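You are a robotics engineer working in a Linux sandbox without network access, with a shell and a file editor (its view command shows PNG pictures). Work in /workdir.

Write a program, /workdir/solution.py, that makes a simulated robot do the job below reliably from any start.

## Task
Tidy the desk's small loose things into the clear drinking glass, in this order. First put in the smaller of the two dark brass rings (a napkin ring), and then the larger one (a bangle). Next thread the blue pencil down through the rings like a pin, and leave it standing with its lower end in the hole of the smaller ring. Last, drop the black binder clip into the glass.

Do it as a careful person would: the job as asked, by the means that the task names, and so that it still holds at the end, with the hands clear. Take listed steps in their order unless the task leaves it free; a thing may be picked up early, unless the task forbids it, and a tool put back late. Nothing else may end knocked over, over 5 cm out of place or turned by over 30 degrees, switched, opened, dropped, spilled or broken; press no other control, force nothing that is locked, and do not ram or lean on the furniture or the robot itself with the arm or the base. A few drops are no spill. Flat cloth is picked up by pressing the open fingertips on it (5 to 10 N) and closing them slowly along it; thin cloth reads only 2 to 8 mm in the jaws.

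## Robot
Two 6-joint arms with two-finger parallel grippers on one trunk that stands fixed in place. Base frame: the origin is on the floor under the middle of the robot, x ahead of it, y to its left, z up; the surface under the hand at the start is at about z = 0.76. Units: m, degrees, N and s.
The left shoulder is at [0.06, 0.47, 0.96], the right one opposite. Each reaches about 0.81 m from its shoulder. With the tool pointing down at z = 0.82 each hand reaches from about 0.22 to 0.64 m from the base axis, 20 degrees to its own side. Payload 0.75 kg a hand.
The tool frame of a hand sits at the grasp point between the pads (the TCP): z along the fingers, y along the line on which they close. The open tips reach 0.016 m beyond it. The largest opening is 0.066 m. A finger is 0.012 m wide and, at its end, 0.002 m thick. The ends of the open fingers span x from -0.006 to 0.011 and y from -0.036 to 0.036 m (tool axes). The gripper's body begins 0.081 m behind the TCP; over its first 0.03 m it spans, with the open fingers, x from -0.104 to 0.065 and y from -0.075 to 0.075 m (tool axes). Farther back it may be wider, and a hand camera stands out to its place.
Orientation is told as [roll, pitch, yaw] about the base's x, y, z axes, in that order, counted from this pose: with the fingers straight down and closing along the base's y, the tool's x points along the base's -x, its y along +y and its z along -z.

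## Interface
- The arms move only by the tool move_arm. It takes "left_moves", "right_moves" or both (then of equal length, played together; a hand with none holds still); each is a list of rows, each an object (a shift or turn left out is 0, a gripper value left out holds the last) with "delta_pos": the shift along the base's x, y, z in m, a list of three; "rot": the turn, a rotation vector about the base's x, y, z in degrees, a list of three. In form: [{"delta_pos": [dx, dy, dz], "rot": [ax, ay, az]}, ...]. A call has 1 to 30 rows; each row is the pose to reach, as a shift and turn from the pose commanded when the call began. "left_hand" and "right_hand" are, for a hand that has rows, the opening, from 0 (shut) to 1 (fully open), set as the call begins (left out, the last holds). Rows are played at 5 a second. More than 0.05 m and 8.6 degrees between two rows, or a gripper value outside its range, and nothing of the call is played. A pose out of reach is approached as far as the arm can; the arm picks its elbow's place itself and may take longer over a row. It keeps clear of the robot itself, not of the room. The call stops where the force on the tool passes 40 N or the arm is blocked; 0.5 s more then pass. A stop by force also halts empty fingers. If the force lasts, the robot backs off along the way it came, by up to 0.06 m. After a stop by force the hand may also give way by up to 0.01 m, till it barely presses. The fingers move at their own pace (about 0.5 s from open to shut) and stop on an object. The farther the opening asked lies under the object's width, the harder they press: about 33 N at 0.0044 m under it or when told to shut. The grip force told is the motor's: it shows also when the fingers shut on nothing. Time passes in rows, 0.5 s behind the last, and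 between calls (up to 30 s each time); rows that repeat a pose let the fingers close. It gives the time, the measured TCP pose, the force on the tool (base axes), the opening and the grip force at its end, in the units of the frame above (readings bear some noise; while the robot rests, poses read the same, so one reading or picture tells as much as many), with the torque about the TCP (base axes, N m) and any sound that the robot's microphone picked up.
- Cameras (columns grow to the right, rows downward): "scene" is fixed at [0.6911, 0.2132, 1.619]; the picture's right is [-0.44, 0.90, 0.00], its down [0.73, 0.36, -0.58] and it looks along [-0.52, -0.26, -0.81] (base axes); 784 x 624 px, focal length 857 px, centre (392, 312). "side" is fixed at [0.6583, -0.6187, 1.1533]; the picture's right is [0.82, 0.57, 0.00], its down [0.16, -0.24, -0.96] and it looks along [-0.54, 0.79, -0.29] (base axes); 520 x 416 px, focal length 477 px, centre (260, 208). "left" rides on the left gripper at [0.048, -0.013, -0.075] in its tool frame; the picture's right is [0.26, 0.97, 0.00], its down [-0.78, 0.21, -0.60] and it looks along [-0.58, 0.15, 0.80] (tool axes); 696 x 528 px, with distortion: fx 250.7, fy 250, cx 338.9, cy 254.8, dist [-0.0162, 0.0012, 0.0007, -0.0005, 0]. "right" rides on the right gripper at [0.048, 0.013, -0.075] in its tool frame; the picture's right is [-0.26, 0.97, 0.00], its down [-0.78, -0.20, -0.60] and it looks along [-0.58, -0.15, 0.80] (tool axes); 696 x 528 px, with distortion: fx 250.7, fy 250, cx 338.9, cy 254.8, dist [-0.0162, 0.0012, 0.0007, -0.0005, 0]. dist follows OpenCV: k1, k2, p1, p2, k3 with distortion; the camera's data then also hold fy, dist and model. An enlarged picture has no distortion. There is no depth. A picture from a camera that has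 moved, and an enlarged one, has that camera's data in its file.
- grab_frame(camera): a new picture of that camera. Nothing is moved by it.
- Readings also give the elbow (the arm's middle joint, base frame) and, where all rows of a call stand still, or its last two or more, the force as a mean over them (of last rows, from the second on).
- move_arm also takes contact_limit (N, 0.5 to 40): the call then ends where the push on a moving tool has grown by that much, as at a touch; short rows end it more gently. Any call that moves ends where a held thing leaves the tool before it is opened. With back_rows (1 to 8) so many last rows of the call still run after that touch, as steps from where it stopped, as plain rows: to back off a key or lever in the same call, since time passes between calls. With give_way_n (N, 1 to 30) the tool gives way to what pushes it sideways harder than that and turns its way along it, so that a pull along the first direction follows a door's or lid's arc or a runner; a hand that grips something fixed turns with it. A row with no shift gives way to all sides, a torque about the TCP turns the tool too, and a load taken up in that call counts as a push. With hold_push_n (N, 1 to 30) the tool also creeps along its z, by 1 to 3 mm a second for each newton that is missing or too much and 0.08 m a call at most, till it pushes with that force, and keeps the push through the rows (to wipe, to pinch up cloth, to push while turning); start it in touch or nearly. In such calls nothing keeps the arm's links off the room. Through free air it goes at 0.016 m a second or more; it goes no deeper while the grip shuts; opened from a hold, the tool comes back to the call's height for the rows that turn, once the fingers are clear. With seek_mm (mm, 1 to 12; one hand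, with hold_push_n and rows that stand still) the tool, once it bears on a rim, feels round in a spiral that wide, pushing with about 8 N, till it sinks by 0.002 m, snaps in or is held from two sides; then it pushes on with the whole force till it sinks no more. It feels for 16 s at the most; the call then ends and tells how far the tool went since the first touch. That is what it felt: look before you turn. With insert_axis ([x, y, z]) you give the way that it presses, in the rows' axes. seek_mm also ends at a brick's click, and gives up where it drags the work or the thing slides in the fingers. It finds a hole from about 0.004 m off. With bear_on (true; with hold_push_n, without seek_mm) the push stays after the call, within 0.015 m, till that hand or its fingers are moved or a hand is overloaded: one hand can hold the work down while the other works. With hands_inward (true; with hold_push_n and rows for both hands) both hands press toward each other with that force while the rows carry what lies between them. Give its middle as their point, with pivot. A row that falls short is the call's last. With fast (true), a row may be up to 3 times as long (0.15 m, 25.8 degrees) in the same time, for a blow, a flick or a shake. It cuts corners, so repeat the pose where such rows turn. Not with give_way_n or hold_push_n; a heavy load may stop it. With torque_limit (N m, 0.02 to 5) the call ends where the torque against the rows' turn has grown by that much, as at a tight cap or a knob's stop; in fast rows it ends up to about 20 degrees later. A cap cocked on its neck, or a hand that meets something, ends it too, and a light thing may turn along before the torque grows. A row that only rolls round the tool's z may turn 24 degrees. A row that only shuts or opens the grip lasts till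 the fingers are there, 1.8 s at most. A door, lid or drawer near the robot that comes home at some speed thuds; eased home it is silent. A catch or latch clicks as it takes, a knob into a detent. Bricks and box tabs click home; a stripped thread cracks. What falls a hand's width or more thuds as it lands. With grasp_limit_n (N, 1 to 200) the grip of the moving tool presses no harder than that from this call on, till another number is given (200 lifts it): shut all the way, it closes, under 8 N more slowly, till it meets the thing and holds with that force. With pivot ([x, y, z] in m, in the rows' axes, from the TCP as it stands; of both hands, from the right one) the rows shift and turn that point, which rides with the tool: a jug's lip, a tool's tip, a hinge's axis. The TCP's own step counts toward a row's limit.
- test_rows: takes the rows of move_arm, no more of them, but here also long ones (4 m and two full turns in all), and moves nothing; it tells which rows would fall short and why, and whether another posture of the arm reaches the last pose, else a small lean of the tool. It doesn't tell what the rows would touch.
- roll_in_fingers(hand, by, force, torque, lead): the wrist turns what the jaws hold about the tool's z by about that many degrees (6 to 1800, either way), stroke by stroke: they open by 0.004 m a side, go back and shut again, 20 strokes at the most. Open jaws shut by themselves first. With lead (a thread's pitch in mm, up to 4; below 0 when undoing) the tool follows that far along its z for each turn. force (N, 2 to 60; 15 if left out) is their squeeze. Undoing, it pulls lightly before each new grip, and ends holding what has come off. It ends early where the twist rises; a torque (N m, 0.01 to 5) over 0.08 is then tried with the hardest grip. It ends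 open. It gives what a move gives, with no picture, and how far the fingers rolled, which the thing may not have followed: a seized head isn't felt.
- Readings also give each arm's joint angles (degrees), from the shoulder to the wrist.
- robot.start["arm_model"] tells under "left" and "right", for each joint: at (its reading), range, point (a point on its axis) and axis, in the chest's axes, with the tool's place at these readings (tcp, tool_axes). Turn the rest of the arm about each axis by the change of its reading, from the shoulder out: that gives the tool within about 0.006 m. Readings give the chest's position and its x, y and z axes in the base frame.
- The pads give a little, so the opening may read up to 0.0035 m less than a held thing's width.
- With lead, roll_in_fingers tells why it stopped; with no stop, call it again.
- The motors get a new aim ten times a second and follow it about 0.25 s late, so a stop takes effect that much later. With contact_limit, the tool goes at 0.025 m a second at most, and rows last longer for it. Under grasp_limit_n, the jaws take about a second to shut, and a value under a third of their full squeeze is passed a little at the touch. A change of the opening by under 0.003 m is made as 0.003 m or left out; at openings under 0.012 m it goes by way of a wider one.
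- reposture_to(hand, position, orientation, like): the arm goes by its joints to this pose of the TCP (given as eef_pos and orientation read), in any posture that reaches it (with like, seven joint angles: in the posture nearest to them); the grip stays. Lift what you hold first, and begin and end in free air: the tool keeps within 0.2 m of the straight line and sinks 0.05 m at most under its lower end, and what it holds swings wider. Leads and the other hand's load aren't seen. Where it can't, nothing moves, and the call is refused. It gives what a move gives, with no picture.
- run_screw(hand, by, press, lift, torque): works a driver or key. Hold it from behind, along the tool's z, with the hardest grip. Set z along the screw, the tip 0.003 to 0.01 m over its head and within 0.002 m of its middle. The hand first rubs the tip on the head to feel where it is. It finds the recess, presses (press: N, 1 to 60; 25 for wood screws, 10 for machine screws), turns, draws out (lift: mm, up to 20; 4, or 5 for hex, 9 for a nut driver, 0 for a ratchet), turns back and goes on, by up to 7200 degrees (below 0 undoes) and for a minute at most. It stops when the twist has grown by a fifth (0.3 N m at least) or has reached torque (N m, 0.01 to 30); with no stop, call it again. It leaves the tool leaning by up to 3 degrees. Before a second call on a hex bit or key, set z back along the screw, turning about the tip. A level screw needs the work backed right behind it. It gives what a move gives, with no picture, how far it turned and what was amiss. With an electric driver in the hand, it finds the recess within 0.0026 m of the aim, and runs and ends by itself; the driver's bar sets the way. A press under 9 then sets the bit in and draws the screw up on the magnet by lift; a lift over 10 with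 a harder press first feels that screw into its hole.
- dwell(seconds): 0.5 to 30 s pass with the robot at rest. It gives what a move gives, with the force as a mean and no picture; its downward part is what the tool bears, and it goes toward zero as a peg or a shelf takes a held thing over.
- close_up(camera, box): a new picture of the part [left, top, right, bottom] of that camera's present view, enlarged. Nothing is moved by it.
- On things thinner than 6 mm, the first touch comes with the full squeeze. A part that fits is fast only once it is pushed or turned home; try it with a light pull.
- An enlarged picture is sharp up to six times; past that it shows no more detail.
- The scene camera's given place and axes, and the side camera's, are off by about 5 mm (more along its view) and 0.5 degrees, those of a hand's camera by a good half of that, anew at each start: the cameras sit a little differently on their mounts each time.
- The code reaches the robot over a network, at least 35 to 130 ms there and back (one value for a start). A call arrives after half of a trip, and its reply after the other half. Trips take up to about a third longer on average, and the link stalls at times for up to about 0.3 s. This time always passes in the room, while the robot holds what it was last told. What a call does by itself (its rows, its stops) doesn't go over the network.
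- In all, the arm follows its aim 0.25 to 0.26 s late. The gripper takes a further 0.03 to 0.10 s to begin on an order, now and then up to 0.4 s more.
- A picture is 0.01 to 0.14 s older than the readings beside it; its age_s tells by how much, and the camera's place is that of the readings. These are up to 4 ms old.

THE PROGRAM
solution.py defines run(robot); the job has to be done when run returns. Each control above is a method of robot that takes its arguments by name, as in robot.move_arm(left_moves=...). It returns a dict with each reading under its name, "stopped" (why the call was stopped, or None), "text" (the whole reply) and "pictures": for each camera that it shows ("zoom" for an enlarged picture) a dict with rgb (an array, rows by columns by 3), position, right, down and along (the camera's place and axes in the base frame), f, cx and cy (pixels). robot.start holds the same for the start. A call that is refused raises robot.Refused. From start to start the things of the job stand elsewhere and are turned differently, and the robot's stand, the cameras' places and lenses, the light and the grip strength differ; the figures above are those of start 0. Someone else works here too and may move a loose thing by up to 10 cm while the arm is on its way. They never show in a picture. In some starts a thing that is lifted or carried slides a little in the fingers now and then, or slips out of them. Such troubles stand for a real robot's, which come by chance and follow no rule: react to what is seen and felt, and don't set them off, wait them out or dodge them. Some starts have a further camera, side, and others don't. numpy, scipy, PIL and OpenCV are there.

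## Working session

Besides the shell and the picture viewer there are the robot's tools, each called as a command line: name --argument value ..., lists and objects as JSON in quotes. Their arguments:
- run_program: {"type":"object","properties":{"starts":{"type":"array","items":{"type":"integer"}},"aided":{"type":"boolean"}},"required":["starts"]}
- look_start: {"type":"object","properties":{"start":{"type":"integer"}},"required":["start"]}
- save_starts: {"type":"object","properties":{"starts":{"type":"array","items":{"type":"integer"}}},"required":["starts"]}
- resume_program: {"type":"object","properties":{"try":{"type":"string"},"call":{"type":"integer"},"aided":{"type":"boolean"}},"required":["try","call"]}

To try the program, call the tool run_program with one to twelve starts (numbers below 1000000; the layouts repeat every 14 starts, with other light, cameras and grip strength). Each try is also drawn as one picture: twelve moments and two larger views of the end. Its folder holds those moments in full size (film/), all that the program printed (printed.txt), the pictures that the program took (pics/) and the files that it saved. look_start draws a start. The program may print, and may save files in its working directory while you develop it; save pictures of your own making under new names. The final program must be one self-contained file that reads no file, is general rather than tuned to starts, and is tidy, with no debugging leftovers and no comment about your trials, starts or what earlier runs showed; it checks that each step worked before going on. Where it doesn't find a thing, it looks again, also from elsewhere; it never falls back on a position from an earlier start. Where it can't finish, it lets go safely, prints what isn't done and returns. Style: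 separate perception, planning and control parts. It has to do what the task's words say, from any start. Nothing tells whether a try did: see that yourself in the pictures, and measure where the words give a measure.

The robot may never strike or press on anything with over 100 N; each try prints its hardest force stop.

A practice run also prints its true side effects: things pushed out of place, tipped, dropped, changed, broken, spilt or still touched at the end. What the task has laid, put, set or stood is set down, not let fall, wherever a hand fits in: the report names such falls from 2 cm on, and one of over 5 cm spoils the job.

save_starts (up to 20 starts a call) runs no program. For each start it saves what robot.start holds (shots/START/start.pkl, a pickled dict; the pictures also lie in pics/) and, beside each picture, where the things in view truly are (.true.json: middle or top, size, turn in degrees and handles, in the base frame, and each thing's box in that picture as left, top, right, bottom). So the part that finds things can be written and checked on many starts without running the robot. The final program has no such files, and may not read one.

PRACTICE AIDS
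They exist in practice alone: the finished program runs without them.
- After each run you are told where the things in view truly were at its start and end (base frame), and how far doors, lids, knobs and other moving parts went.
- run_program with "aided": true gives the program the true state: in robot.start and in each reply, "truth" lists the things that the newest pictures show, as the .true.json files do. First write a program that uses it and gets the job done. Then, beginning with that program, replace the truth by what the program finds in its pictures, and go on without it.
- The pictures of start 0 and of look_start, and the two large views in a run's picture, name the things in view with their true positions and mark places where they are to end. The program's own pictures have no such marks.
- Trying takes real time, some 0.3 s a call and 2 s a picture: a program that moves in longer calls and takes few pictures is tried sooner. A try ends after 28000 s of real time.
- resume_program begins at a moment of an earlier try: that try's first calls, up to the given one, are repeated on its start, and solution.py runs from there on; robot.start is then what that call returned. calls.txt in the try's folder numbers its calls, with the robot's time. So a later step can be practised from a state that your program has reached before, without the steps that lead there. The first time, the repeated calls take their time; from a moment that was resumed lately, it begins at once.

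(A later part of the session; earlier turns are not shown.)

```bash
cd /workdir && cat src/30_plan.py
```

```text
# ======================================================================================
# Planning
# ======================================================================================

# The jaws' opening on the way to a thing, as they hold it, and as they let it go in the glass.
FREE_GAP = {RING: 0.032, BANGLE: 0.036, PENCIL: 0.028, CLIP: 0.05}
HELD_GAP = {RING: 0.012, BANGLE: 0.012, PENCIL: 0.007, CLIP: 0.031}
DROP_GAP = {RING: 0.0175, BANGLE: 0.026, PENCIL: 0.028, CLIP: 0.039}

HIGH_LOOK, LOW_LOOK = 0.11, 0.05
SKIM = 0.0012
PENCIL_RETREAT = 0.08
YAWS = np.arange(0.0, 360.0, 10.0)

GRIPPER_BODY = np.vstack([
    grid([-0.02, 0.02], np.linspace(-0.075, 0.075, 11), [-0.072]),
    grid([-0.04, 0.0, 0.04], np.linspace(-0.075, 0.075, 7), [-0.098]),
    grid([0.045, 0.068], np.linspace(-0.035, 0.035, 5), [-0.068, -0.1]),
    [[x, y, z] for y in (-0.03, -0.01, 0.01, 0.03)
     for x, z in ((-0.065, -0.088), (-0.085, -0.095), (-0.106, -0.103), (-0.1, -0.15), (-0.06, -0.15))],
    *[circle(0.035, 8) - back * UP for back in (0.13, 0.17, 0.21)]])


def gripper_points(gap, load=None):
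    """Points of the gripper in tool axes: first its body, then its fingers, then what they hold."""
    back = np.r_[np.arange(0, 0.06, 0.005), 0.07, 0.08]
    fingers = [finger_edge(back, gap, x, y) for x in (-1, 0, 1) for y in (-1, 1)]
    return np.vstack([GRIPPER_BODY, *fingers, *(load.spine()[:1] if load else ())])


def in_room(points, pos, axes):
    """Points given in tool axes, in the room for one pose or many."""
    return pos[..., None, :] + points @ np.swapaxes(axes, -1, -2)


def arm_points(kin, pos, axes, gap):
    """Points on the gripper and the forearm, in the room for one pose or many."""
    elbow, wrist = kin.chain(kin.joints(pos, axes))[:2]
    fore = np.linspace(wrist, elbow, 12, axis=-2)
    sleeve = [fore + offset for offset in 0.03 * np.vstack([np.eye(3), -np.eye(3)])]
    return np.concatenate([in_room(gripper_points(gap), pos, axes), *sleeve], axis=-2)


def shaded(points, eye, marks):
    """For some sets of points: the share of some marks that each hides from an eye."""
    rays, lengths = unit(marks - eye), np.linalg.norm(marks - eye, axis=-1)
    along = (points - eye) @ rays.T
    aside = ((points - eye) ** 2).sum(axis=-1, keepdims=True) - along ** 2
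    return ((aside < 0.014 ** 2) & (along < lengths)).any(axis=-2).mean(axis=-1)


def strain(kin, pos, axes):
    """How near some poses are to the end of an arm's reach, its joints' stops and a straight wrist."""
    q, stretch = kin.joints(pos, axes), kin.stretch(pos, axes)
    spare = np.minimum(q - kin.limits[:, 0], kin.limits[:, 1] - q)
    shoulder, rolls = spare[..., 1], spare[..., [0, 3, 4, 5]].min(axis=-1)
    excesses = (stretch - 0.92) / 0.025, (8 - shoulder) / 4, (30 - rolls) / 15, (40 - q[..., 4]) / 12
    cost = sum(np.maximum(excess, 0) ** 2 for excess in excesses)
    return np.where((stretch < 0.98) & (shoulder > 2) & (rolls > 6) & (q[..., 4] > 20), cost, np.inf)


def in_rows(kin, path):
    """Thin out a fine path of joint angles to steps that one row of a move can take."""
    pos, axes = kin.pose(path)
    turns = Rotation.from_matrix(axes[1:] @ np.swapaxes(axes[:-1], 1, 2)).magnitude()
    steps = np.maximum(np.linalg.norm(np.diff(pos, axis=0), axis=1) / 0.025, np.degrees(turns) / 5)
    run = np.r_[0, np.cumsum(steps + 1e-6)]
    marks = np.linspace(0, run[-1], int(run[-1]) + 2)[1:]
    return np.column_stack([np.interp(marks, run, joint) for joint in path.T])


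@dataclass
class Grip:
    """A way to take a thing off the desk, with the fingertips skimming the desk.

    The pitch is the tool's. The thing's point lies so many degrees round from the tool's yaw,
    and the fingers take it so far back from that point. Rings are taken by their wall.
    """
    kind: str
    pitch: float
    round: float = 0.0
    back: float = 0.0

    def hold(self):
        """The thing in tool axes."""
        lean = np.radians(abs(self.pitch))
        over_tip = (REST_Z[self.kind] - DESK_Z - SKIM - 0.0058 * np.sin(lean)) / np.cos(lean)
        ahead, up = np.array([heading(self.round), UP]) @ tool_axes(0, self.pitch)
        return Thing(self.kind, TIP - over_tip * UP + self.back * ahead, up if self.kind in RADIUS else ahead)

    @property
    def askew(self):
        return abs((self.round + 90) % 180 - 90) * (self.kind == CLIP)

    @property
    def serves(self):
        """Whether a thing held so can go into the glass, and not just to another place on the desk."""
        return not self.askew and (self.kind != PENCIL or self.back >= 0.1)

    def pose(self, point, yaw):
        axes = tool_axes(yaw, self.pitch)
        return point - axes @ self.hold().point, axes

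    def yaw_for(self, thing, otherwise):
        return otherwise if self.kind in RADIUS else azimuth_of(thing.way) - self.round

    def clip_points(self):
        """Points on a held clip's surface, in tool axes."""
        body = np.vstack([CLIP_BODY * [1, share, 1] for share in (1, 0.6, 0.2)])
        wire = np.column_stack([CLIP_WIRE, np.full(len(CLIP_WIRE), -0.002)])
        wire = np.vstack([wire, (wire[1:] + wire[:-1]) / 2])
        return self.hold().point + np.vstack([body, wire]) @ axis_turn(2, self.round).T @ tool_axes(0, self.pitch)


LEANS = [-38, -30, -20, -10, 0, 10, 20, 30, 38]
GRIPS = {
    RING: [Grip(RING, *row) for row in grid(range(-20, 21, 10), [-90, 90], [0.019])],
    BANGLE: [Grip(BANGLE, *row) for row in grid(range(-30, 31, 10), [-90, 90], [0.029])],
    PENCIL: [Grip(PENCIL, *row) for row in grid(LEANS, [0, 180], [0.035, 0.07, 0.1, 0.12, 0.14])],
    CLIP: [Grip(CLIP, *row) for row in grid(LEANS, [-25, -12, 0, 12, 25, 155, 168, 180, 192, 205], [0.001])],
}


@dataclass
class Pose:
    """A pose of a hand, and what it costs in effort and risk.

    One in the glass is reached by way of stations, from which the hand looks, and then of some inward places.
    """
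    pos: np.ndarray = None
    axes: np.ndarray = None
    cost: float = np.inf
    stations: np.ndarray = None
    inward: np.ndarray = None

    def shifted(self, shift):
        return replace(self, pos=self.pos + shift, stations=self.stations + shift, inward=self.inward + shift)


@dataclass
class Pick:
    """Which arm takes a thing and how; and where it sets it down, if it can't bring it into the glass that way."""
    arm: object = None
    grip: Grip = None
    yaw: float = 0.0
    cost: float = np.inf
    relay: Pose = None


def cheapest(options):
    return min(options, key=lambda option: option.cost)


class Planner:
    """Chooses grips, poses and ways for the arms."""

    RELAY_COST = 6.0
    SWAY = 0.07

    def __init__(self, rig, room, eyes):
        self.rig, self.room, self.eyes = rig, room, eyes
        self.scene_eye = eyes.sight("scene").position
        self.failed = []
        self.relief = self.line = None

    def review(self):
        """Work out anew what follows from the way the things lie in the glass."""
        self.relief = self.room.relief()
        self.line = self.pencil_line() if {RING, BANGLE} <= self.room.inside else None

    def other_arm(self, arm, also=()):
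        """A tree of points on the other arm, as it stands and at some further poses of its hand."""
        other = self.rig.other(arm)
        poses = [(other.pos, other.axes), *also]
        return cKDTree(np.vstack([arm_points(other.kin, *pose, other.gap) for pose in poses]))

    def room_for(self, arm, pos, axes, points, skip=None, hollow=False, also=()):
        """For some poses: the room that is left to what must not be touched, and to what had better not be."""
        placed = in_room(points, pos, axes)
        body = placed[:, :len(GRIPPER_BODY)]
        fore = np.linspace(*arm.kin.chain(arm.kin.joints(pos, axes))[:2], 6, axis=1)
        other = self.other_arm(arm, also)
        glass = self.room.from_glass(placed, hollow, skip)
        firm = [glass, self.room.from_stand(placed), body[..., 2] - DESK_Z - 0.004,
                other.query(placed[:, ::3], distance_upper_bound=0.08)[0] - 0.025,
                self.room.from_glass(fore) - 0.04, other.query(fore, distance_upper_bound=0.12)[0] - 0.065]
        loose = self.room.from_clutter(placed, skip)
        loose[:, :len(GRIPPER_BODY)] = np.minimum(loose, glass)[:, :len(GRIPPER_BODY)]
        loose -= self.SWAY * np.linalg.norm(points - TIP, axis=1)
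        return np.min([gaps.min(axis=1) for gaps in firm], axis=0), loose.min(axis=1)

    def cost(self, arm, pos, axes, gap, base=0.0, margin=0.005, load=None, **how):
        """The cost of some poses on top of a base; it is infinite for those that can't be taken."""
        cost = base + strain(arm.kin, pos, axes)
        free = np.isfinite(cost)
        if free.any():
            firm, loose = self.room_for(arm, pos[free], axes[free], gripper_points(gap, load), **how)
            cost[free] += np.where(firm > 0, 10 * np.exp(-np.abs(firm) / margin), np.inf)
            cost[free] += 6 * np.exp(-np.maximum(loose, -0.02) / 0.008)
        return cost

    # ---- Taking things off the desk

    def desk_cost(self, arm, grip, points, yaws):
        """The cost of having the fingers on the desk at a thing, and of looking at it on the way there."""
        pos, axes = grip.pose(points, yaws)
        gap = FREE_GAP[grip.kind]
        tips = in_room(TIP + np.array([[0, -gap / 2, 0], [0, gap / 2, 0]]), pos, axes)
        over_edge = np.clip((self.room.front + 0.012 - tips[..., 0].min(axis=-1)) / 0.012, 0, 1)
        grazing = max(grip.pitch - 15, 0) / 15
        base = (grip.pitch / 35) ** 2 + (grip.askew / 15) ** 2 + grazing ** 2 + 2 * over_edge
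        cost = self.cost(arm, pos, axes, gap, base, skip=grip.kind)
        barred = np.where(np.isfinite(cost), 0, np.inf)
        for back in (LOW_LOOK, HIGH_LOOK):
            lookout = arm.kin.within_reach(pos - back * axes[..., 2], axes)
            cost = np.maximum(cost, self.cost(arm, lookout, axes, gap, barred, skip=grip.kind))
        return cost

    def pick(self, kind):
        """The best way to take a thing to the glass, or else to a place from which it can be taken there."""
        thing = self.room.things[kind]
        picks, releases = [], []
        for arm in self.rig.arms.values():
            for grip in GRIPS[kind]:
                yaws = np.atleast_1d(grip.yaw_for(thing, YAWS))
                cost = self.desk_cost(arm, grip, thing.point, yaws)
                for tried in self.failed:
                    if tried.arm is arm and tried.grip.kind == kind:
                        apart = (yaws - tried.yaw + 180) % 360 - 180
                        cost = cost + 3 * np.exp(-(apart / 30) ** 2 - ((grip.pitch - tried.grip.pitch) / 15) ** 2)
                picks.append(Pick(arm, grip, yaws[np.argmin(cost)], cost.min()))
                releases.append(self.release(arm, grip).cost if grip.serves else np.inf)
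        direct = cheapest(replace(pick, cost=pick.cost + release) for pick, release in zip(picks, releases))
        if direct.cost < min(releases) + self.RELAY_COST + 2:
            return direct
        return cheapest([direct, self.relay(kind, picks, releases)])

    def free_places(self, kind):
        """Places on the desk with room for a thing, and how it is turned at each."""
        room = self.room
        rows = grid(np.arange(0.26, 0.6, 0.04), np.arange(-0.24, 0.25, 0.04), [REST_Z[kind]], np.arange(0, 360, 30))
        points, turns = rows[:, :3], rows[:, 3]
        shape = Thing(kind, np.zeros(3), UP if kind in RADIUS else heading(0)).spine()[0]
        spines = in_room(shape, points, axis_turn(2, turns))
        gaps = [room.from_clutter(spines, kind), room.from_glass(spines) - 0.01, spines[..., 0] - room.front]
        free = np.min(gaps, axis=(0, 2)) > 0.025
        return points[free], turns[free]

    def resting_place(self, arm, grip):
        """A pose near by in which to set down what a hand holds."""
        points, turns = self.free_places(grip.kind)
        cost = self.desk_cost(arm, grip, points, turns - grip.round) + np.linalg.norm(points - arm.pos, axis=1) / 0.1
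        return cheapest([Pose()] + [Pose(*grip.pose(points[i], turns[i] - grip.round), cost[i]) for i in np.argsort(cost)[:1]])

    def relay(self, kind, picks, releases):
        """The best pick that only moves a thing to a free place on the desk."""
        points, turns = self.free_places(kind)
        onward = np.full(len(points), np.inf)
        for index in np.argsort(releases)[:10]:
            arm, grip = picks[index].arm, picks[index].grip
            onward = np.minimum(onward, releases[index] + self.desk_cost(arm, grip, points, turns - grip.round))
        if kind in RADIUS:
            onward = np.array([onward[(points == point).all(axis=1)].min() for point in points])
        best = np.argsort(onward)[:120]
        options = [Pick()]
        for pick in sorted(picks, key=lambda pick: pick.cost)[:10 if len(best) else 0]:
            yaws = turns[best] - pick.grip.round
            cost = onward[best] + self.desk_cost(pick.arm, pick.grip, points[best], yaws)
            chosen = np.argmin(cost)
            options.append(replace(pick, cost=pick.cost + cost[chosen] + self.RELAY_COST,
                                   relay=Pose(*pick.grip.pose(points[best][chosen], yaws[chosen]))))
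        return cheapest(options)

    # ---- Letting things go in the glass

    def release(self, arm, grip):
        """The best pose in which to let go of a thing in the glass."""
        ways = {RING: self.ring_releases, BANGLE: self.bangle_releases,
                PENCIL: self.pencil_releases, CLIP: self.clip_releases}
        pos, axes, cost = ways[grip.kind](arm, grip)
        return self.entry(arm, pos[:, None], axes, cost, HELD_GAP[grip.kind], grip.hold())

    def entry(self, arm, inward, axes, cost, gap, load=None):
        """Of some ways into the glass, the one that is best together with its stations."""
        best = np.argsort(cost)[:40]
        inward, axes, cost = inward[best], axes[best], cost[best]
        stations = self.stations(arm, inward[:, 0], axes, load)
        cost = cost + 0.5 * np.max([self.cost(arm, station, axes, gap, load=load, hollow=True, skip=load and load.kind)
                                    for station in stations], axis=0)
        if len(stations) > 1:
            rim = self.room.things[GLASS].point + circle(RADIUS[GLASS], 48)
            seen = self.eyes.sight(arm.side, gap, load).shows((rim - stations[-1][:, None]) @ axes).mean(axis=1)
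            cost = cost + (np.maximum(0.5 - seen, 0) / 0.06) ** 2
        best = np.argmin(cost)
        return Pose(inward[best, -1], axes[best], cost[best], stations[:, best], inward[best])

    def stations(self, arm, pos, axes, load):
        """The places on the way to some poses in the glass: two with a good view of it, and one right over it."""
        glass = self.room.things[GLASS].point
        centres, radius = load.spine() if load else (TIP[None], 2 * TUBE)
        clear = glass[2] + radius - (centres @ np.swapaxes(axes, 1, 2))[..., 2].min(axis=1)
        if load and load.kind == PENCIL:
            return at_height(pos, clear + 0.055)[None]
        lookouts = [glass - axes @ [0.022, 0, back] for back in (0.12, 0.08)]
        lookouts = [arm.kin.within_reach(at_height(p, np.maximum(p[:, 2], clear + 0.025)), axes) for p in lookouts]
        return np.array([*lookouts, at_height(pos, np.maximum(pos[:, 2], clear + 0.012))])

    def lowered(self, arm, grip, axes, point, base):
        """Poses that bring a held thing straight down to some points in the glass, and their cost."""
        pos = point - axes @ grip.hold().point
        return pos, axes, self.cost(arm, pos, axes, DROP_GAP[grip.kind], base, margin=0.002, skip=grip.kind, hollow=True)

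    def ring_releases(self, arm, grip):
        """The napkin ring goes in as deep as the fingers fit; it hangs aslant, so that they stand in the middle."""
        yaw, pitch, depth = grid(YAWS, [-10, 0, 10], [0.03, 0.034, 0.038]).T
        axes = turn(17 * heading(yaw + grip.round + 90)) @ tool_axes(yaw, grip.pitch + pitch)
        point = at_height(self.room.things[GLASS].point + 0.003 * heading(yaw + grip.round), RIM_Z - depth)
        return self.lowered(arm, grip, axes, point, (pitch / 8) ** 2 + (0.038 - depth) / 0.002)

    def bangle_releases(self, arm, grip):
        """The bangle is as wide as the glass, and goes in at a slant, so that the outer finger stays over the rim."""
        yaw, askew = grid(YAWS, [-40, -20, 0, 20, 40]).T
        axes = turn(34 * heading(yaw + grip.round + 90 + askew)) @ tool_axes(yaw, grip.pitch)
        return self.lowered(arm, grip, axes, at_height(self.room.things[GLASS].point, RIM_Z - 0.007), (askew / 30) ** 2)

    def levelling(self, arm):
        """The way on which shut fingertips push the bangle's high side round and down till it lies level."""
        bangle = self.room.things[BANGLE]
        centre, high = at_height(self.room.things[GLASS].point, bangle.point[2]), -unit(bangle.way * LEVEL)
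        slants = np.radians(np.linspace(angle_between(bangle.way, UP) + 27, 17, 5))[:, None]
        tips = centre + 0.028 * np.cos(slants) * high + RADIUS[BANGLE] * np.sin(slants) * UP
        yaw, lean = grid(YAWS, [4, 12, 20]).T
        axes = turn(lean[:, None] * np.cross(high, UP)) @ tool_axes(yaw, 0)
        inward = tips - (axes @ TIP)[:, None]
        base = ((lean - 10) / 10) ** 2 + (heading(yaw + 90) @ high) ** 2
        cost = self.cost(arm, inward[:, -1], axes, 0.0, base, margin=0.002, skip=BANGLE, hollow=True)
        return self.entry(arm, inward, axes, cost, 0.0)

    def pencil_line(self):
        """The pencil as it is to be let go: its tip in the napkin ring, through the bangle, and clear of its wall."""
        ring, bangle = self.room.things[RING], self.room.things[BANGLE]
        leans = grid(np.arange(-24, 25, 2), np.arange(-24, 25, 2))
        ways = -tipped(leans)[..., 2]
        shafts = ring.point - np.linspace(0.012, 0.1, 30)[:, None, None] * ways
        spare = self.room.from_glass(shafts, hollow=True, skip=PENCIL).min(axis=0) - 0.004
        crossings = ring.point + ways * ((bangle.point - ring.point) @ bangle.way / (ways @ bangle.way))[:, None]
        spare[np.linalg.norm(crossings - bangle.point, axis=1) > RADIUS[BANGLE]] = -1
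        best = np.argmax(np.minimum(spare, 0.015) - 0.000008 * (leans ** 2).sum(axis=1))
        return Thing(PENCIL, ring.point, ways[best], spare[best])

    def pencil_releases(self, arm, grip):
        """The pencil is held on its line from the side, so that the scene camera still sees it."""
        hold = grip.hold()
        axes = aimed(tool_axes(YAWS, grip.pitch + (90 if grip.round else -90)), hold.way, self.line.way)
        pos = self.line.point - axes @ hold.point
        hidden = [shaded(arm_points(arm.kin, pos + rise * UP, axes, HELD_GAP[PENCIL]), self.scene_eye, self.marks())
                  for rise in (0.0, 0.06, 0.13)]
        base = 10 * np.mean(hidden, axis=0) + ((grip.back - 0.12) / 0.03) ** 2
        costs = [self.cost(arm, pos - back * axes[..., 2], axes, DROP_GAP[PENCIL], base, margin=0.008, skip=PENCIL)
                 for back in (0.0, PENCIL_RETREAT)]
        return pos, axes, np.max(costs, axis=0)

    def clip_releases(self, arm, grip):
        """The clip is dropped where it falls farthest before it meets the bangle or the pencil."""
        glass = self.room.things[GLASS].point
        upright = np.array([grip.pitch - 90, grip.pitch + 90])
        yaw, pitch = grid(YAWS, np.add.outer(upright, np.arange(-60, 61, 10)).ravel()).T
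        yaw, pitch = yaw[abs(pitch) < 65], pitch[abs(pitch) < 65]
        shifts = grid(np.arange(-4, 5) * 0.003, np.arange(-4, 5) * 0.003, [0])
        points = (grip.clip_points() - grip.hold().point) @ np.swapaxes(tool_axes(yaw, pitch), 1, 2)
        cells = (points[:, None] + shifts[:, None])[..., 1::-1] / 0.001 + 60
        landings = (lookup(self.relief, cells, RIM_Z) - points[:, None, :, 2:]).max(axis=2)
        best = np.argmin(landings.mean(axis=-1), axis=1)
        landing = landings[np.arange(len(best)), best]
        index, rise = grid(np.arange(len(best)), [-0.006, 0.002, 0.012]).T
        index = index.astype(int)
        z = np.maximum(RIM_Z + rise, landing[index].max(axis=1))
        aslant = abs(pitch[index, None] - upright).min(axis=1)
        base = (landing[index].mean(axis=1) - 0.8) / 0.008 + (z - RIM_Z) / 0.01 + (aslant / 18) ** 2
        return self.lowered(arm, grip, tool_axes(yaw[index], pitch[index]), at_height(glass + shifts[best[index]], z), base)

    # ---- Looking and travelling

    def marks(self):
        """Points on the glass's rim and axis, which a camera has to see to tell what goes on there."""
        glass = self.room.things[GLASS]
        return np.vstack([glass.spine()[0][::2], glass.point + np.linspace(-0.075, 0.03, 8)[:, None] * UP])

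    def viewpoint(self, arm, unlike, also=()):
        """A pose from which a hand's camera looks down at the glass, from another side than some eyes do."""
        sight, glass = self.eyes.sight(arm.side), self.room.things[GLASS].point
        marks = np.vstack([self.marks(), glass + np.linspace(0.04, 0.12, 6)[:, None] * UP])
        azimuth, elevation, distance, lift, aside = grid(np.arange(0, 360, 15), [32, 42, 52], [0.19, 0.23, 0.28],
                                                         [14, 28, 42], [-25, 0, 25]).T
        eyes = glass + 0.01 * UP - distance[:, None] * tool_axes(azimuth, 90 - elevation)[..., 2]
        axes = tool_axes(azimuth + aside, 90 - elevation - lift)
        pos = eyes - axes @ sight.position
        missed = 1 - sight.shows((marks - pos[:, None]) @ axes).mean(axis=1)
        base = np.where(missed < 0.4, 15 * missed, np.inf) + (distance - 0.19) / 0.06 + (aside / 35) ** 2
        for eye in unlike:
            base = base + 8 * (heading(azimuth) @ unit((glass - eye) * LEVEL)) ** 2
        cost = self.cost(arm, pos, axes, FULL_GAP, base, margin=0.018, also=also)
        best, other = np.argsort(cost)[:200], self.other_arm(arm, also).data
        cost = (cost[best] + [15 * shaded(other, eye, marks) for eye in eyes[best]]
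                + 15 * shaded(arm_points(arm.kin, pos[best], axes[best], FULL_GAP), self.scene_eye, marks))
        best = best[np.argmin(cost)]
        return Pose(pos[best], axes[best], cost.min())

    def route(self, arm, pos, axes, gap, load=None, lowest=0.0):
        """Rows of joint angles to a pose: up as far as need be, across by the joints, and down; or None."""
        kin = arm.kin
        points = gripper_points(max(gap, arm.gap), load)
        routes = []
        for height in np.unique(np.maximum([0.0, 0.88, 0.92, 0.96, 1.0, 1.05, 1.1], lowest)):
            rise, sink = (kin.joints(kin.within_reach(at_height(p, np.linspace(p[2], max(p[2], height), 20)), a), a)
                          for p, a in (kin.pose(arm.q), (pos, axes)))
            rise, sink = (np.clip(part, kin.limits[:, 0] + 4, kin.limits[:, 1] - 4) for part in (rise, sink))
            cross = np.linspace(rise[-1], sink[-1], 60)
            at, turned = kin.pose(cross)
            over_desk = in_room(points, at, turned)[..., 2].min(axis=1) - DESK_Z
            spaces = np.min([over_desk, *self.room_for(arm, at, turned, points, load and load.kind)], axis=0)
            space = spaces.min() - min(spaces[0] - 0.001, 0)
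            routes.append((space, np.vstack([arm.q, rise, cross, sink[::-1]])))
            if space > (0.035 if load else 0.025):
                break
        space, path = max(routes, key=lambda route: route[0])
        return in_rows(kin, path) if space > 0 else None
```

```bash
cd /workdir && cat src/40_control.py src/45_hands.py src/50_job.py
```

```text
# ======================================================================================
# Control
# ======================================================================================


class Trouble(Exception):
    """A step did not work out."""


class Arm:
    """Moves one arm, and makes up for the play that friction leaves in its joints."""

    PLAY = np.array([0.11, 1.0, 0.3, 0.11, 0.11, 0.12])
    ROWS_PER_CALL = 30
    BEARING = 11.5

    def __init__(self, rig, side):
        self.rig, self.side = rig, side
        start = rig.reading
        self.kin = Kinematics(start["arm_model"][side], start["chest position"])
        self.forget_command()

    def forget_command(self):
        self.command = self.q
        self.slack = np.zeros(6)

    def read(self, name):
        return self.rig.reading[f"{self.side}_{name}"]

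    @property
    def q(self):
        return self.kin.from_reading(self.read("joint angles"))

    @property
    def told_pose(self):
        axes = Rotation.from_euler("xyz", self.read("orientation"), degrees=True).as_matrix() @ TOOL_DOWN
        return np.array(self.read("eef_pos")), axes

    @property
    def pos(self):
        return self.kin.corrected(*self.told_pose)[0]

    @property
    def axes(self):
        return self.kin.corrected(*self.told_pose)[1]

    @property
    def gap(self):
        return self.read("finger_gap")

    @property
    def droop(self):
        """How far the joints lag behind their command, beyond what friction accounts for."""
        return self.command - self.q - self.slack * self.play(self.q)

    def on_own_side(self, place):
        """A place that is given for the left arm, mirrored for the right one."""
        return np.array(place) * [1, np.sign(self.kin.shoulder[1]), 1]

    def play(self, q):
        """Half the width of each joint's dead band; the shoulder's grows with its load."""
        reach = norm((self.kin.chain(q)[1] - self.kin.shoulder)[:2])
        return self.PLAY + np.array([0, 0.9 * max(reach - 0.35, 0), 0, 0, 0, 0])

    def send(self, rows, gap=None):
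        options = {f"{self.side}_moves": [{"delta_pos": shift.tolist(), "rot": spin.tolist()} for shift, spin in rows]}
        if gap is not None:
            options[f"{self.side}_hand"] = float(np.clip(gap / FULL_GAP, 0, 1))
        try:
            self.rig.reading = self.rig.robot.move_arm(**options)
        except self.rig.robot.Refused as refusal:
            raise Trouble(f"a move was refused: {refusal}") from refusal
        if self.rig.reading["stopped"]:
            self.forget_command()
            raise Trouble(f"a move was stopped: {self.rig.reading['stopped']}")

    def drive(self, aims, gap=None):
        """Command a list of joint angles, in rows that are short enough."""
        commands = [self.command]
        for aim in aims:
            pos, axes = self.kin.chain([commands[-1], aim])[2:]
            parts = 1 + int(max(norm(pos[1] - pos[0]) / 0.047, norm(turn_between(*axes)) / 8.2))
            commands.extend(np.linspace(commands[-1], aim, parts + 1)[1:])
        for first in range(0, len(commands) - 1, self.ROWS_PER_CALL):
            part = commands[first:first + self.ROWS_PER_CALL + 1]
            pos, axes = self.kin.chain(part)[2:]
            self.send([(p - pos[0], turn_between(axes[0], a)) for p, a in zip(pos[1:], axes[1:])], gap)
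            self.command = part[-1]
            if norm(self.told_pose[0] - pos[-1]) > 0.06:
                self.forget_command()
                raise Trouble("the arm fell short")

    def follow(self, path, gap=None):
        """Go through a list of joint angles; a joint that reverses is first taken across its dead band."""
        before, droop, aims = self.q, self.droop, []
        for q in path:
            self.slack = np.clip(self.slack + (q - before) / 0.1, -1, 1)
            aims.append(q + droop + self.slack * self.play(q))
            before = q
        self.drive(aims, gap)

    def line(self, pos, axes=None, step=0.02, gap=None):
        """Move the TCP along a straight line."""
        q = self.q
        from_pos, from_axes = self.kin.pose(q)
        shift = pos - self.pos
        spin = np.zeros(3) if axes is None else turn_between(self.axes, axes)
        count = int(max(norm(shift) / step, norm(spin) / 5)) + 1
        share = np.linspace(0, 1, count + 1)[1:, None]
        self.follow(self.kin.joints(from_pos + share * shift, turn(share * spin) @ from_axes), gap)

    def trim(self, pos, within=0.0008, tries=3):
        """Take out a small error of position with the joints that have little play."""
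        for _ in range(tries):
            error = pos - self.pos
            if not within < norm(error) < 0.02:
                return
            q = self.q
            shift, spin = self.kin.jacobian(q)
            with_shoulder = norm(error) > 0.005
            reluctance = np.diag([0.1, 0.1 if with_shoulder else 10, 0.1, 0.2, 0.1, 0.1])
            system = np.vstack([1000 * shift, (2.0 if with_shoulder else 0.3) * spin, reluctance])
            change = np.linalg.lstsq(system, np.r_[1000 * error, np.zeros(9)], rcond=None)[0]
            self.follow([q + change])

    def feel(self, places, step=0.004):
        """Go down through some places in short steps; tells whether the hand came to bear on something first.

        If so it stops pressing: each joint is told to stay where it is, with the droop that it has in free air.
        """
        droop = self.droop
        for place in places:
            for _ in range(int(norm(place - self.pos) / step) + 3):
                before, left = self.pos, norm(place - self.pos)
                if left < 0.002:
                    break
                self.line(before + min(step / left, 1) * (place - before))
                if norm(place - self.pos) > left - step / 2 and self.read("wrist_force")[2] > self.BEARING:
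                    self.slack = np.zeros(6)
                    self.drive([self.q + droop])
                    return True
        return False

    def rise(self, height):
        self.line(self.kin.within_reach(self.pos + height * UP, self.axes), step=0.012)

    def grip(self, gap):
        self.send([(np.zeros(3), np.zeros(3))] * 2, gap)


class Rig:
    """The robot, its newest readings and its two arms."""

    def __init__(self, robot):
        self.robot = robot
        self.reading = robot.start
        self.arms = {side: Arm(self, side) for side in ("left", "right")}

    def other(self, arm):
        return next(other for other in self.arms.values() if other is not arm)


class Hands:
    """What the hands can do; each move is planned from the room as it is known, and steered by new pictures."""

    PARK = (0.3, 0.42, 1.06)
    RIM_SEEMS_LOWER = 0.004

    def __init__(self, rig, room, watch, planner):
        self.rig, self.room, self.watch, self.planner = rig, room, watch, planner
        self.held = None

    # ---- Travelling

    def load(self, arm):
        """The thing that an arm holds, in tool axes; or None."""
        return self.held.grip.hold() if self.held and self.held.arm is arm else None

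    def glance(self):
        self.watch.glance(held=self.held and self.held.grip.kind)

    def travel(self, arm, pos, axes, gap=None, lowest=0.0):
        """Take a hand to a pose through free air; the last rows go by the droop that the arm has near their end."""
        rows = self.planner.route(arm, pos, axes, arm.gap if gap is None else gap, self.load(arm), lowest)
        if rows is None:
            raise Trouble("there is no free way for the arm")
        for part in np.split(rows, [-4] if len(rows) > 7 else []):
            arm.follow(part, gap)

    def park(self):
        """Take the empty hands out of the way, the one that is farther from the glass first."""
        for arm in sorted(self.rig.arms.values(), key=lambda arm: -norm(arm.pos - self.room.things[GLASS].point)):
            if not self.load(arm) and norm(arm.pos - arm.on_own_side(self.PARK)) > 0.03:
                self.travel(arm, arm.on_own_side(self.PARK), TOOL_DOWN)

    def post(self, observer, unlike, also=()):
        """Take an empty hand to where its camera sees the glass from another side than some eyes do."""
        view = self.planner.viewpoint(observer, unlike, also)
        if not np.isfinite(view.cost):
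            raise Trouble("the hand can't look at the glass")
        self.travel(observer, view.pos, view.axes, FULL_GAP)

    def two_views(self, observer, kinds, top, also=()):
        """Views of the glass from two sides; the observer's is the last."""
        views, tried = [], [self.planner.scene_eye]
        for _ in range(3):
            self.post(observer, tried, also)
            views = views or self.watch.aligned("scene", kinds, top)
            views += self.watch.aligned(observer.side, kinds, top)
            if len(views) > 1:
                return views
            if not views:
                self.glance()
            tried = [*tried, observer.pos] if views else [observer.pos]
        raise Trouble("the glass is not to be seen from two sides")

    # ---- On the desk

    @staticmethod
    def grips(pick):
        """Whether the jaws' opening is that of the thing."""
        return abs(pick.arm.gap - HELD_GAP[pick.grip.kind]) < (0.0045 if pick.grip.kind == PENCIL else 0.006)

    def check_hold(self):
        if self.held and not self.grips(self.held):
            raise Trouble(f"the {self.held.grip.kind} has slipped")

    def approach(self, pick):
        """Come nearer to a thing till two looks agree on where it is; gives the pose in which to grip it."""
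        arm, grip, kind = pick.arm, pick.grip, pick.grip.kind
        planned = thing = self.room.things[kind]
        for back in (HIGH_LOOK, LOW_LOOK, LOW_LOOK, LOW_LOOK):
            pos, axes = grip.pose(thing.point, grip.yaw_for(thing, pick.yaw))
            lookout = arm.kin.within_reach(pos - back * axes[:, 2], axes)
            if back == HIGH_LOOK:
                self.travel(arm, lookout, axes, FREE_GAP[kind])
            else:
                arm.line(lookout, axes)
            before, thing = thing, self.watch.thing(arm.side, kind)
            if thing is None:
                del self.room.things[kind]
                raise Trouble(f"the {kind} is not where it was")
            self.room.things[kind] = thing
            if thing.apart(planned) > 0.04:
                raise Trouble(f"the {kind} has moved")
            if back == LOW_LOOK and thing.apart(before) < 0.005:
                return grip.pose(thing.point, grip.yaw_for(thing, pick.yaw))
        raise Trouble(f"the {kind} does not lie still")

    @staticmethod
    def touch_down(arm, pos, axes):
        """Feel for the desk at a pose, and leave the fingertips just over it."""
        arm.line(pos + 0.022 * UP, axes)
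        arm.trim(pos + 0.022 * UP)
        arm.line(pos + 0.009 * UP, step=0.007)
        if not arm.feel([arm.pos - 0.025 * UP]):
            raise Trouble("the desk was not felt")
        arm.trim(at_height(pos, arm.pos[2] + SKIM), within=0.0005)

    def take(self, pick):
        """Pick a thing up; jaws that stick on the desk are eased off it."""
        arm, kind = pick.arm, pick.grip.kind
        self.touch_down(arm, *self.approach(pick))
        arm.grip(0.0)
        for _ in range(4):
            if arm.gap > HELD_GAP[kind] + 0.006:
                arm.rise(0.002)
        if not self.grips(pick):
            arm.grip(FREE_GAP[kind])
            raise Trouble(f"the fingers missed the {kind}")
        self.held = pick
        del self.room.things[kind]
        arm.rise(0.03)
        self.check_hold()

    def let_go(self, gap):
        arm, self.held = self.held.arm, None
        arm.grip(gap)

    def set_down(self, place):
        arm, grip = self.held.arm, self.held.grip
        self.travel(arm, arm.kin.within_reach(place.pos + 0.04 * UP, place.axes), place.axes)
        self.touch_down(arm, place.pos, place.axes)
        self.let_go(FREE_GAP[grip.kind])
        self.room.things[grip.kind] = grip.hold().placed(place.pos, place.axes)
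        arm.rise(0.04)

    def empty(self):
        """Set down whatever is still in the fingers."""
        if self.held and self.held.arm.gap > 0.002:
            self.park()
            place = self.planner.resting_place(self.held.arm, self.held.grip)
            if not np.isfinite(place.cost):
                raise Trouble(f"there is no place to set the {self.held.grip.kind} down")
            self.set_down(place)
        self.held = None

    # ---- In the glass

    def hover(self, arm, plan, gap=None):
        """Bring a hand over the glass by a plan's stations; gives the plan, at the place where that hand sees it."""
        for _ in range(4):
            goal, planned = plan(), self.room.things[GLASS].point
            if not np.isfinite(goal.cost):
                raise Trouble("the hand can't get into the glass")
            shift, load = np.zeros(3), self.load(arm)
            for count, station in enumerate([*goal.stations, *goal.stations[-1:].repeat(3, axis=0)]):
                if count:
                    arm.line(station + shift, goal.axes)
                else:
                    self.travel(arm, station, goal.axes, gap)
                if count >= 2:
                    arm.trim(station + shift)
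                self.check_hold()
                change = self.watch.glass(arm.side, load and load.placed(arm.pos, arm.axes))
                if change is None:
                    self.glance()
                    break
                rim = self.room.things[GLASS].point
                shift = (rim - planned) * LEVEL
                if norm(shift) > 0.03 or count and change > 0.012:
                    break
                if count >= 2 and change < 0.003:
                    return goal.shifted(shift + np.clip(rim[2] + self.RIM_SEEMS_LOWER - REST_Z[GLASS], -0.003, 0.008) * UP)
        raise Trouble("the glass does not stand still, or is not to be seen")

    @staticmethod
    def back_out(arm, goal):
        for station in goal.stations[:0:-1]:
            arm.line(station, goal.axes, step=0.012)

    def put_in(self):
        """Lower a ring or the clip into the glass, and let it go."""
        arm, grip = self.held.arm, self.held.grip
        goal = self.hover(arm, partial(self.planner.release, arm, grip))
        halfway = (goal.pos + goal.stations[-1]) / 2
        try:
            arm.line(halfway, goal.axes, step=0.008)
            arm.trim(halfway)
            arm.line(goal.pos, step=0.006)
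            arm.trim(goal.pos, within=0.0015, tries=2)
            self.check_hold()
            self.let_go(DROP_GAP[grip.kind])
        finally:
            self.back_out(arm, goal)

    def level_bangle(self):
        """Push a bangle that is wedged aslant in the glass level."""
        self.park()
        arm = min(self.rig.arms.values(), key=lambda arm: self.planner.levelling(arm).cost)
        goal = self.hover(arm, partial(self.planner.levelling, arm), 0.0)
        try:
            arm.line(goal.inward[0], goal.axes, step=0.008)
            arm.trim(goal.inward[0])
            arm.feel(goal.inward[1:])
        finally:
            arm.rise(0.015)
            self.back_out(arm, goal)

    def thread(self):
        """Steer the pencil down its line, by the other hand's camera and the scene camera, and let it go."""
        arm, grip = self.held.arm, self.held.grip
        observer, hold, rings = self.rig.other(arm), grip.hold(), (RING, BANGLE)
        goal, planned = self.planner.release(arm, grip), self.planner.line
        if not np.isfinite(goal.cost):
            raise Trouble("the pencil can't be brought upright over the glass")
        self.travel(arm, goal.stations[0], goal.axes)
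        views = self.two_views(observer, (RING,), 0.2, [(goal.pos, goal.axes)])
        self.watch.in_glass(views, BANGLE)
        self.planner.review()
        pencil, line = fit_upright_pencil(views, hold.placed(arm.pos, arm.axes), 0.015), self.planner.line
        if pencil.score < 2 or norm(line.point - planned.point) > 0.02:
            raise Trouble("the pencil is not to be seen over the glass")
        try:
            for back in (0.1, 0.05, 0.022, -0.002):
                tip = line.point - back * line.way
                for _ in range(3):
                    hold = pencil.held(arm.pos, arm.axes)
                    axes = aimed(arm.axes, hold.way, line.way) if angle_between(pencil.way, line.way) > 2.5 else arm.axes
                    arm.line(tip - axes @ hold.point, axes, step=0.01)
                    arm.trim(tip - arm.axes @ hold.point, within=0.0015, tries=2)
                    self.check_hold()
                    views = self.watch.aligned("scene", rings, 0.15) + self.watch.aligned(observer.side, rings, 0.15)
                    if not views:
                        raise Trouble("the glass is not where it was")
                    pencil = fit_upright_pencil(views, hold.placed(arm.pos, arm.axes), 0.004)
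                    if norm((pencil.point - tip) * [1, 1, 0.5]) < 0.004:
                        break
            self.let_go(DROP_GAP[PENCIL])
        finally:
            if self.held and self.grips(self.held):
                arm.line(arm.pos - max(RIM_Z + 0.03 - hold.placed(arm.pos, arm.axes).point[2], 0) * line.way)
            else:
                arm.line(arm.pos - PENCIL_RETREAT * arm.axes[:, 2])
        self.travel(arm, arm.on_own_side(self.PARK), TOOL_DOWN, lowest=self.PARK[2])


# ======================================================================================
# The job
# ======================================================================================


class Job:
    """Puts the things into the glass one by one, and looks how each has come to lie before going on."""

    ORDER = (RING, BANGLE, PENCIL, CLIP)
    LOOKOUTS = ((0.31, 0.2, 1.04), (0.47, 0.2, 1.04), (0.36, 0.32, 1.04), (0.4, 0.12, 1.02))
    TRIES, MENDS = 10, 3

    def __init__(self, robot):
        self.rig = Rig(robot)
        self.eyes = Eyes(self.rig)
        self.room = self.survey()
        self.watch, self.planner = Watch(self.eyes, self.room), Planner(self.rig, self.room, self.eyes)
        self.hands = Hands(self.rig, self.room, self.watch, self.planner)

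    def survey(self):
        """Look at the desk from above with all cameras, till every thing is found."""
        shots = list(self.eyes.first)
        for count, place in enumerate(self.LOOKOUTS):
            for arm in self.rig.arms.values():
                arm.follow(in_rows(arm.kin, np.linspace(arm.q, arm.kin.joints(arm.on_own_side(place), TOOL_DOWN), 40)))
            shots += [self.eyes.shoot(camera) for camera in self.eyes.gains]
            things = self.eyes.calibrate(shots) if count else {}
            if len(things) == len(SURE):
                break
        if GLASS not in things:
            raise Trouble("the glass was not found")
        return Room([self.eyes.corrected(shot) for shot in shots], things)

    def inspect(self, kind):
        """Look into the glass for a thing, and at what it may have shifted there."""
        glass = self.room.things[GLASS].point
        near, far = sorted(self.rig.arms.values(), key=lambda arm: norm(arm.pos - glass))
        try:
            views = self.hands.two_views(near, (RING,), 0.1)
        except Trouble:
            self.hands.park()
            views = self.hands.two_views(far, (RING,), 0.1)
        for other in {kind} | self.room.inside - {RING}:
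            self.watch.in_glass(views, other)
        self.planner.review()

    def locate(self, kind):
        """Find a thing on the desk or in the glass, from more and more places; tells whether it was found.

        One that has left the desk is sought in the glass first, but for the clip, which is hard to make out there.
        """
        if kind not in self.room.things and kind != CLIP:
            self.inspect(kind)
        if kind not in self.room.inside:
            self.hands.park()
            self.watch.glance()
        if kind not in self.room.things:
            self.inspect(kind)
        for place in self.LOOKOUTS:
            for arm in self.rig.arms.values():
                if kind not in self.room.things:
                    self.hands.park()
                    self.hands.travel(arm, arm.on_own_side(place), TOOL_DOWN, FULL_GAP)
                    self.watch.glance(arm.side)
        return kind in self.room.things

    def bring(self, kind):
        """Take a thing into the glass, or to a place on the desk from which it can be taken there."""
        self.hands.park()
        self.planner.review()
        pick = self.planner.pick(kind)
        if not np.isfinite(pick.cost):
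            raise Trouble(f"the {kind} can't be reached")
        self.planner.failed.append(pick)
        self.hands.take(pick)
        if pick.relay:
            self.hands.set_down(pick.relay)
        else:
            self.deliver(self.hands.thread if kind == PENCIL else self.hands.put_in)
        self.planner.failed.pop()

    def deliver(self, action):
        """Bring what is held into the glass; if that fails with the thing still in hand, look again and try anew."""
        try:
            action()
        except Trouble as trouble:
            self.hands.check_hold()
            if not self.hands.held:
                raise
            print(f"{trouble}; trying again")
            self.hands.park()
            self.hands.glance()
            self.planner.review()
            action()

    def fault(self, kind):
        """What is wrong with the way a thing lies; or None."""
        if kind not in self.room.inside:
            return f"the {kind} is not in the glass"
        thing, ring = self.room.things[kind], self.room.things[RING]
        if kind == PENCIL:
            crossing = thing.point + thing.way * (ring.point - thing.point)[2] / thing.way[2]
            if norm(crossing - ring.point) > RADIUS[RING] + 0.002:
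                return "the pencil's end is not in the napkin ring"
        elif thing.point[2] > self.room.things[GLASS].point[2]:
            return f"the {kind} lies on the mouth of the glass"
        return None

    def do(self, kind):
        mends = 0
        for _ in range(self.TRIES):
            try:
                self.hands.empty()
                if not self.locate(kind):
                    break
                if kind not in self.room.inside:
                    self.bring(kind)
                elif kind == BANGLE and mends < self.MENDS and angle_between(self.room.things[kind].way, UP) > 18:
                    mends += 1
                    self.hands.level_bangle()
                    self.inspect(kind)
                else:
                    break
            except Trouble as trouble:
                print(trouble)
        if kind not in self.room.inside:
            raise Trouble(f"the {kind} could not be {'brought in' if kind in self.room.things else 'found'}")

    def finish(self):
        """Leave the hands empty and clear of everything."""
        for _ in range(3):
            try:
                self.hands.empty()
                self.hands.park()
                return
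            except Trouble as trouble:
                print(trouble)


def run(robot):
    try:
        job = Job(robot)
    except Trouble as trouble:
        print(f"Nothing is done: {trouble}")
        return
    try:
        for kind in job.ORDER:
            job.do(kind)
    except Trouble as trouble:
        print(f"Given up: {trouble}")
    finally:
        job.finish()
    for fault in filter(None, map(job.fault, job.ORDER)):
        print(f"Not done: {fault}")
```

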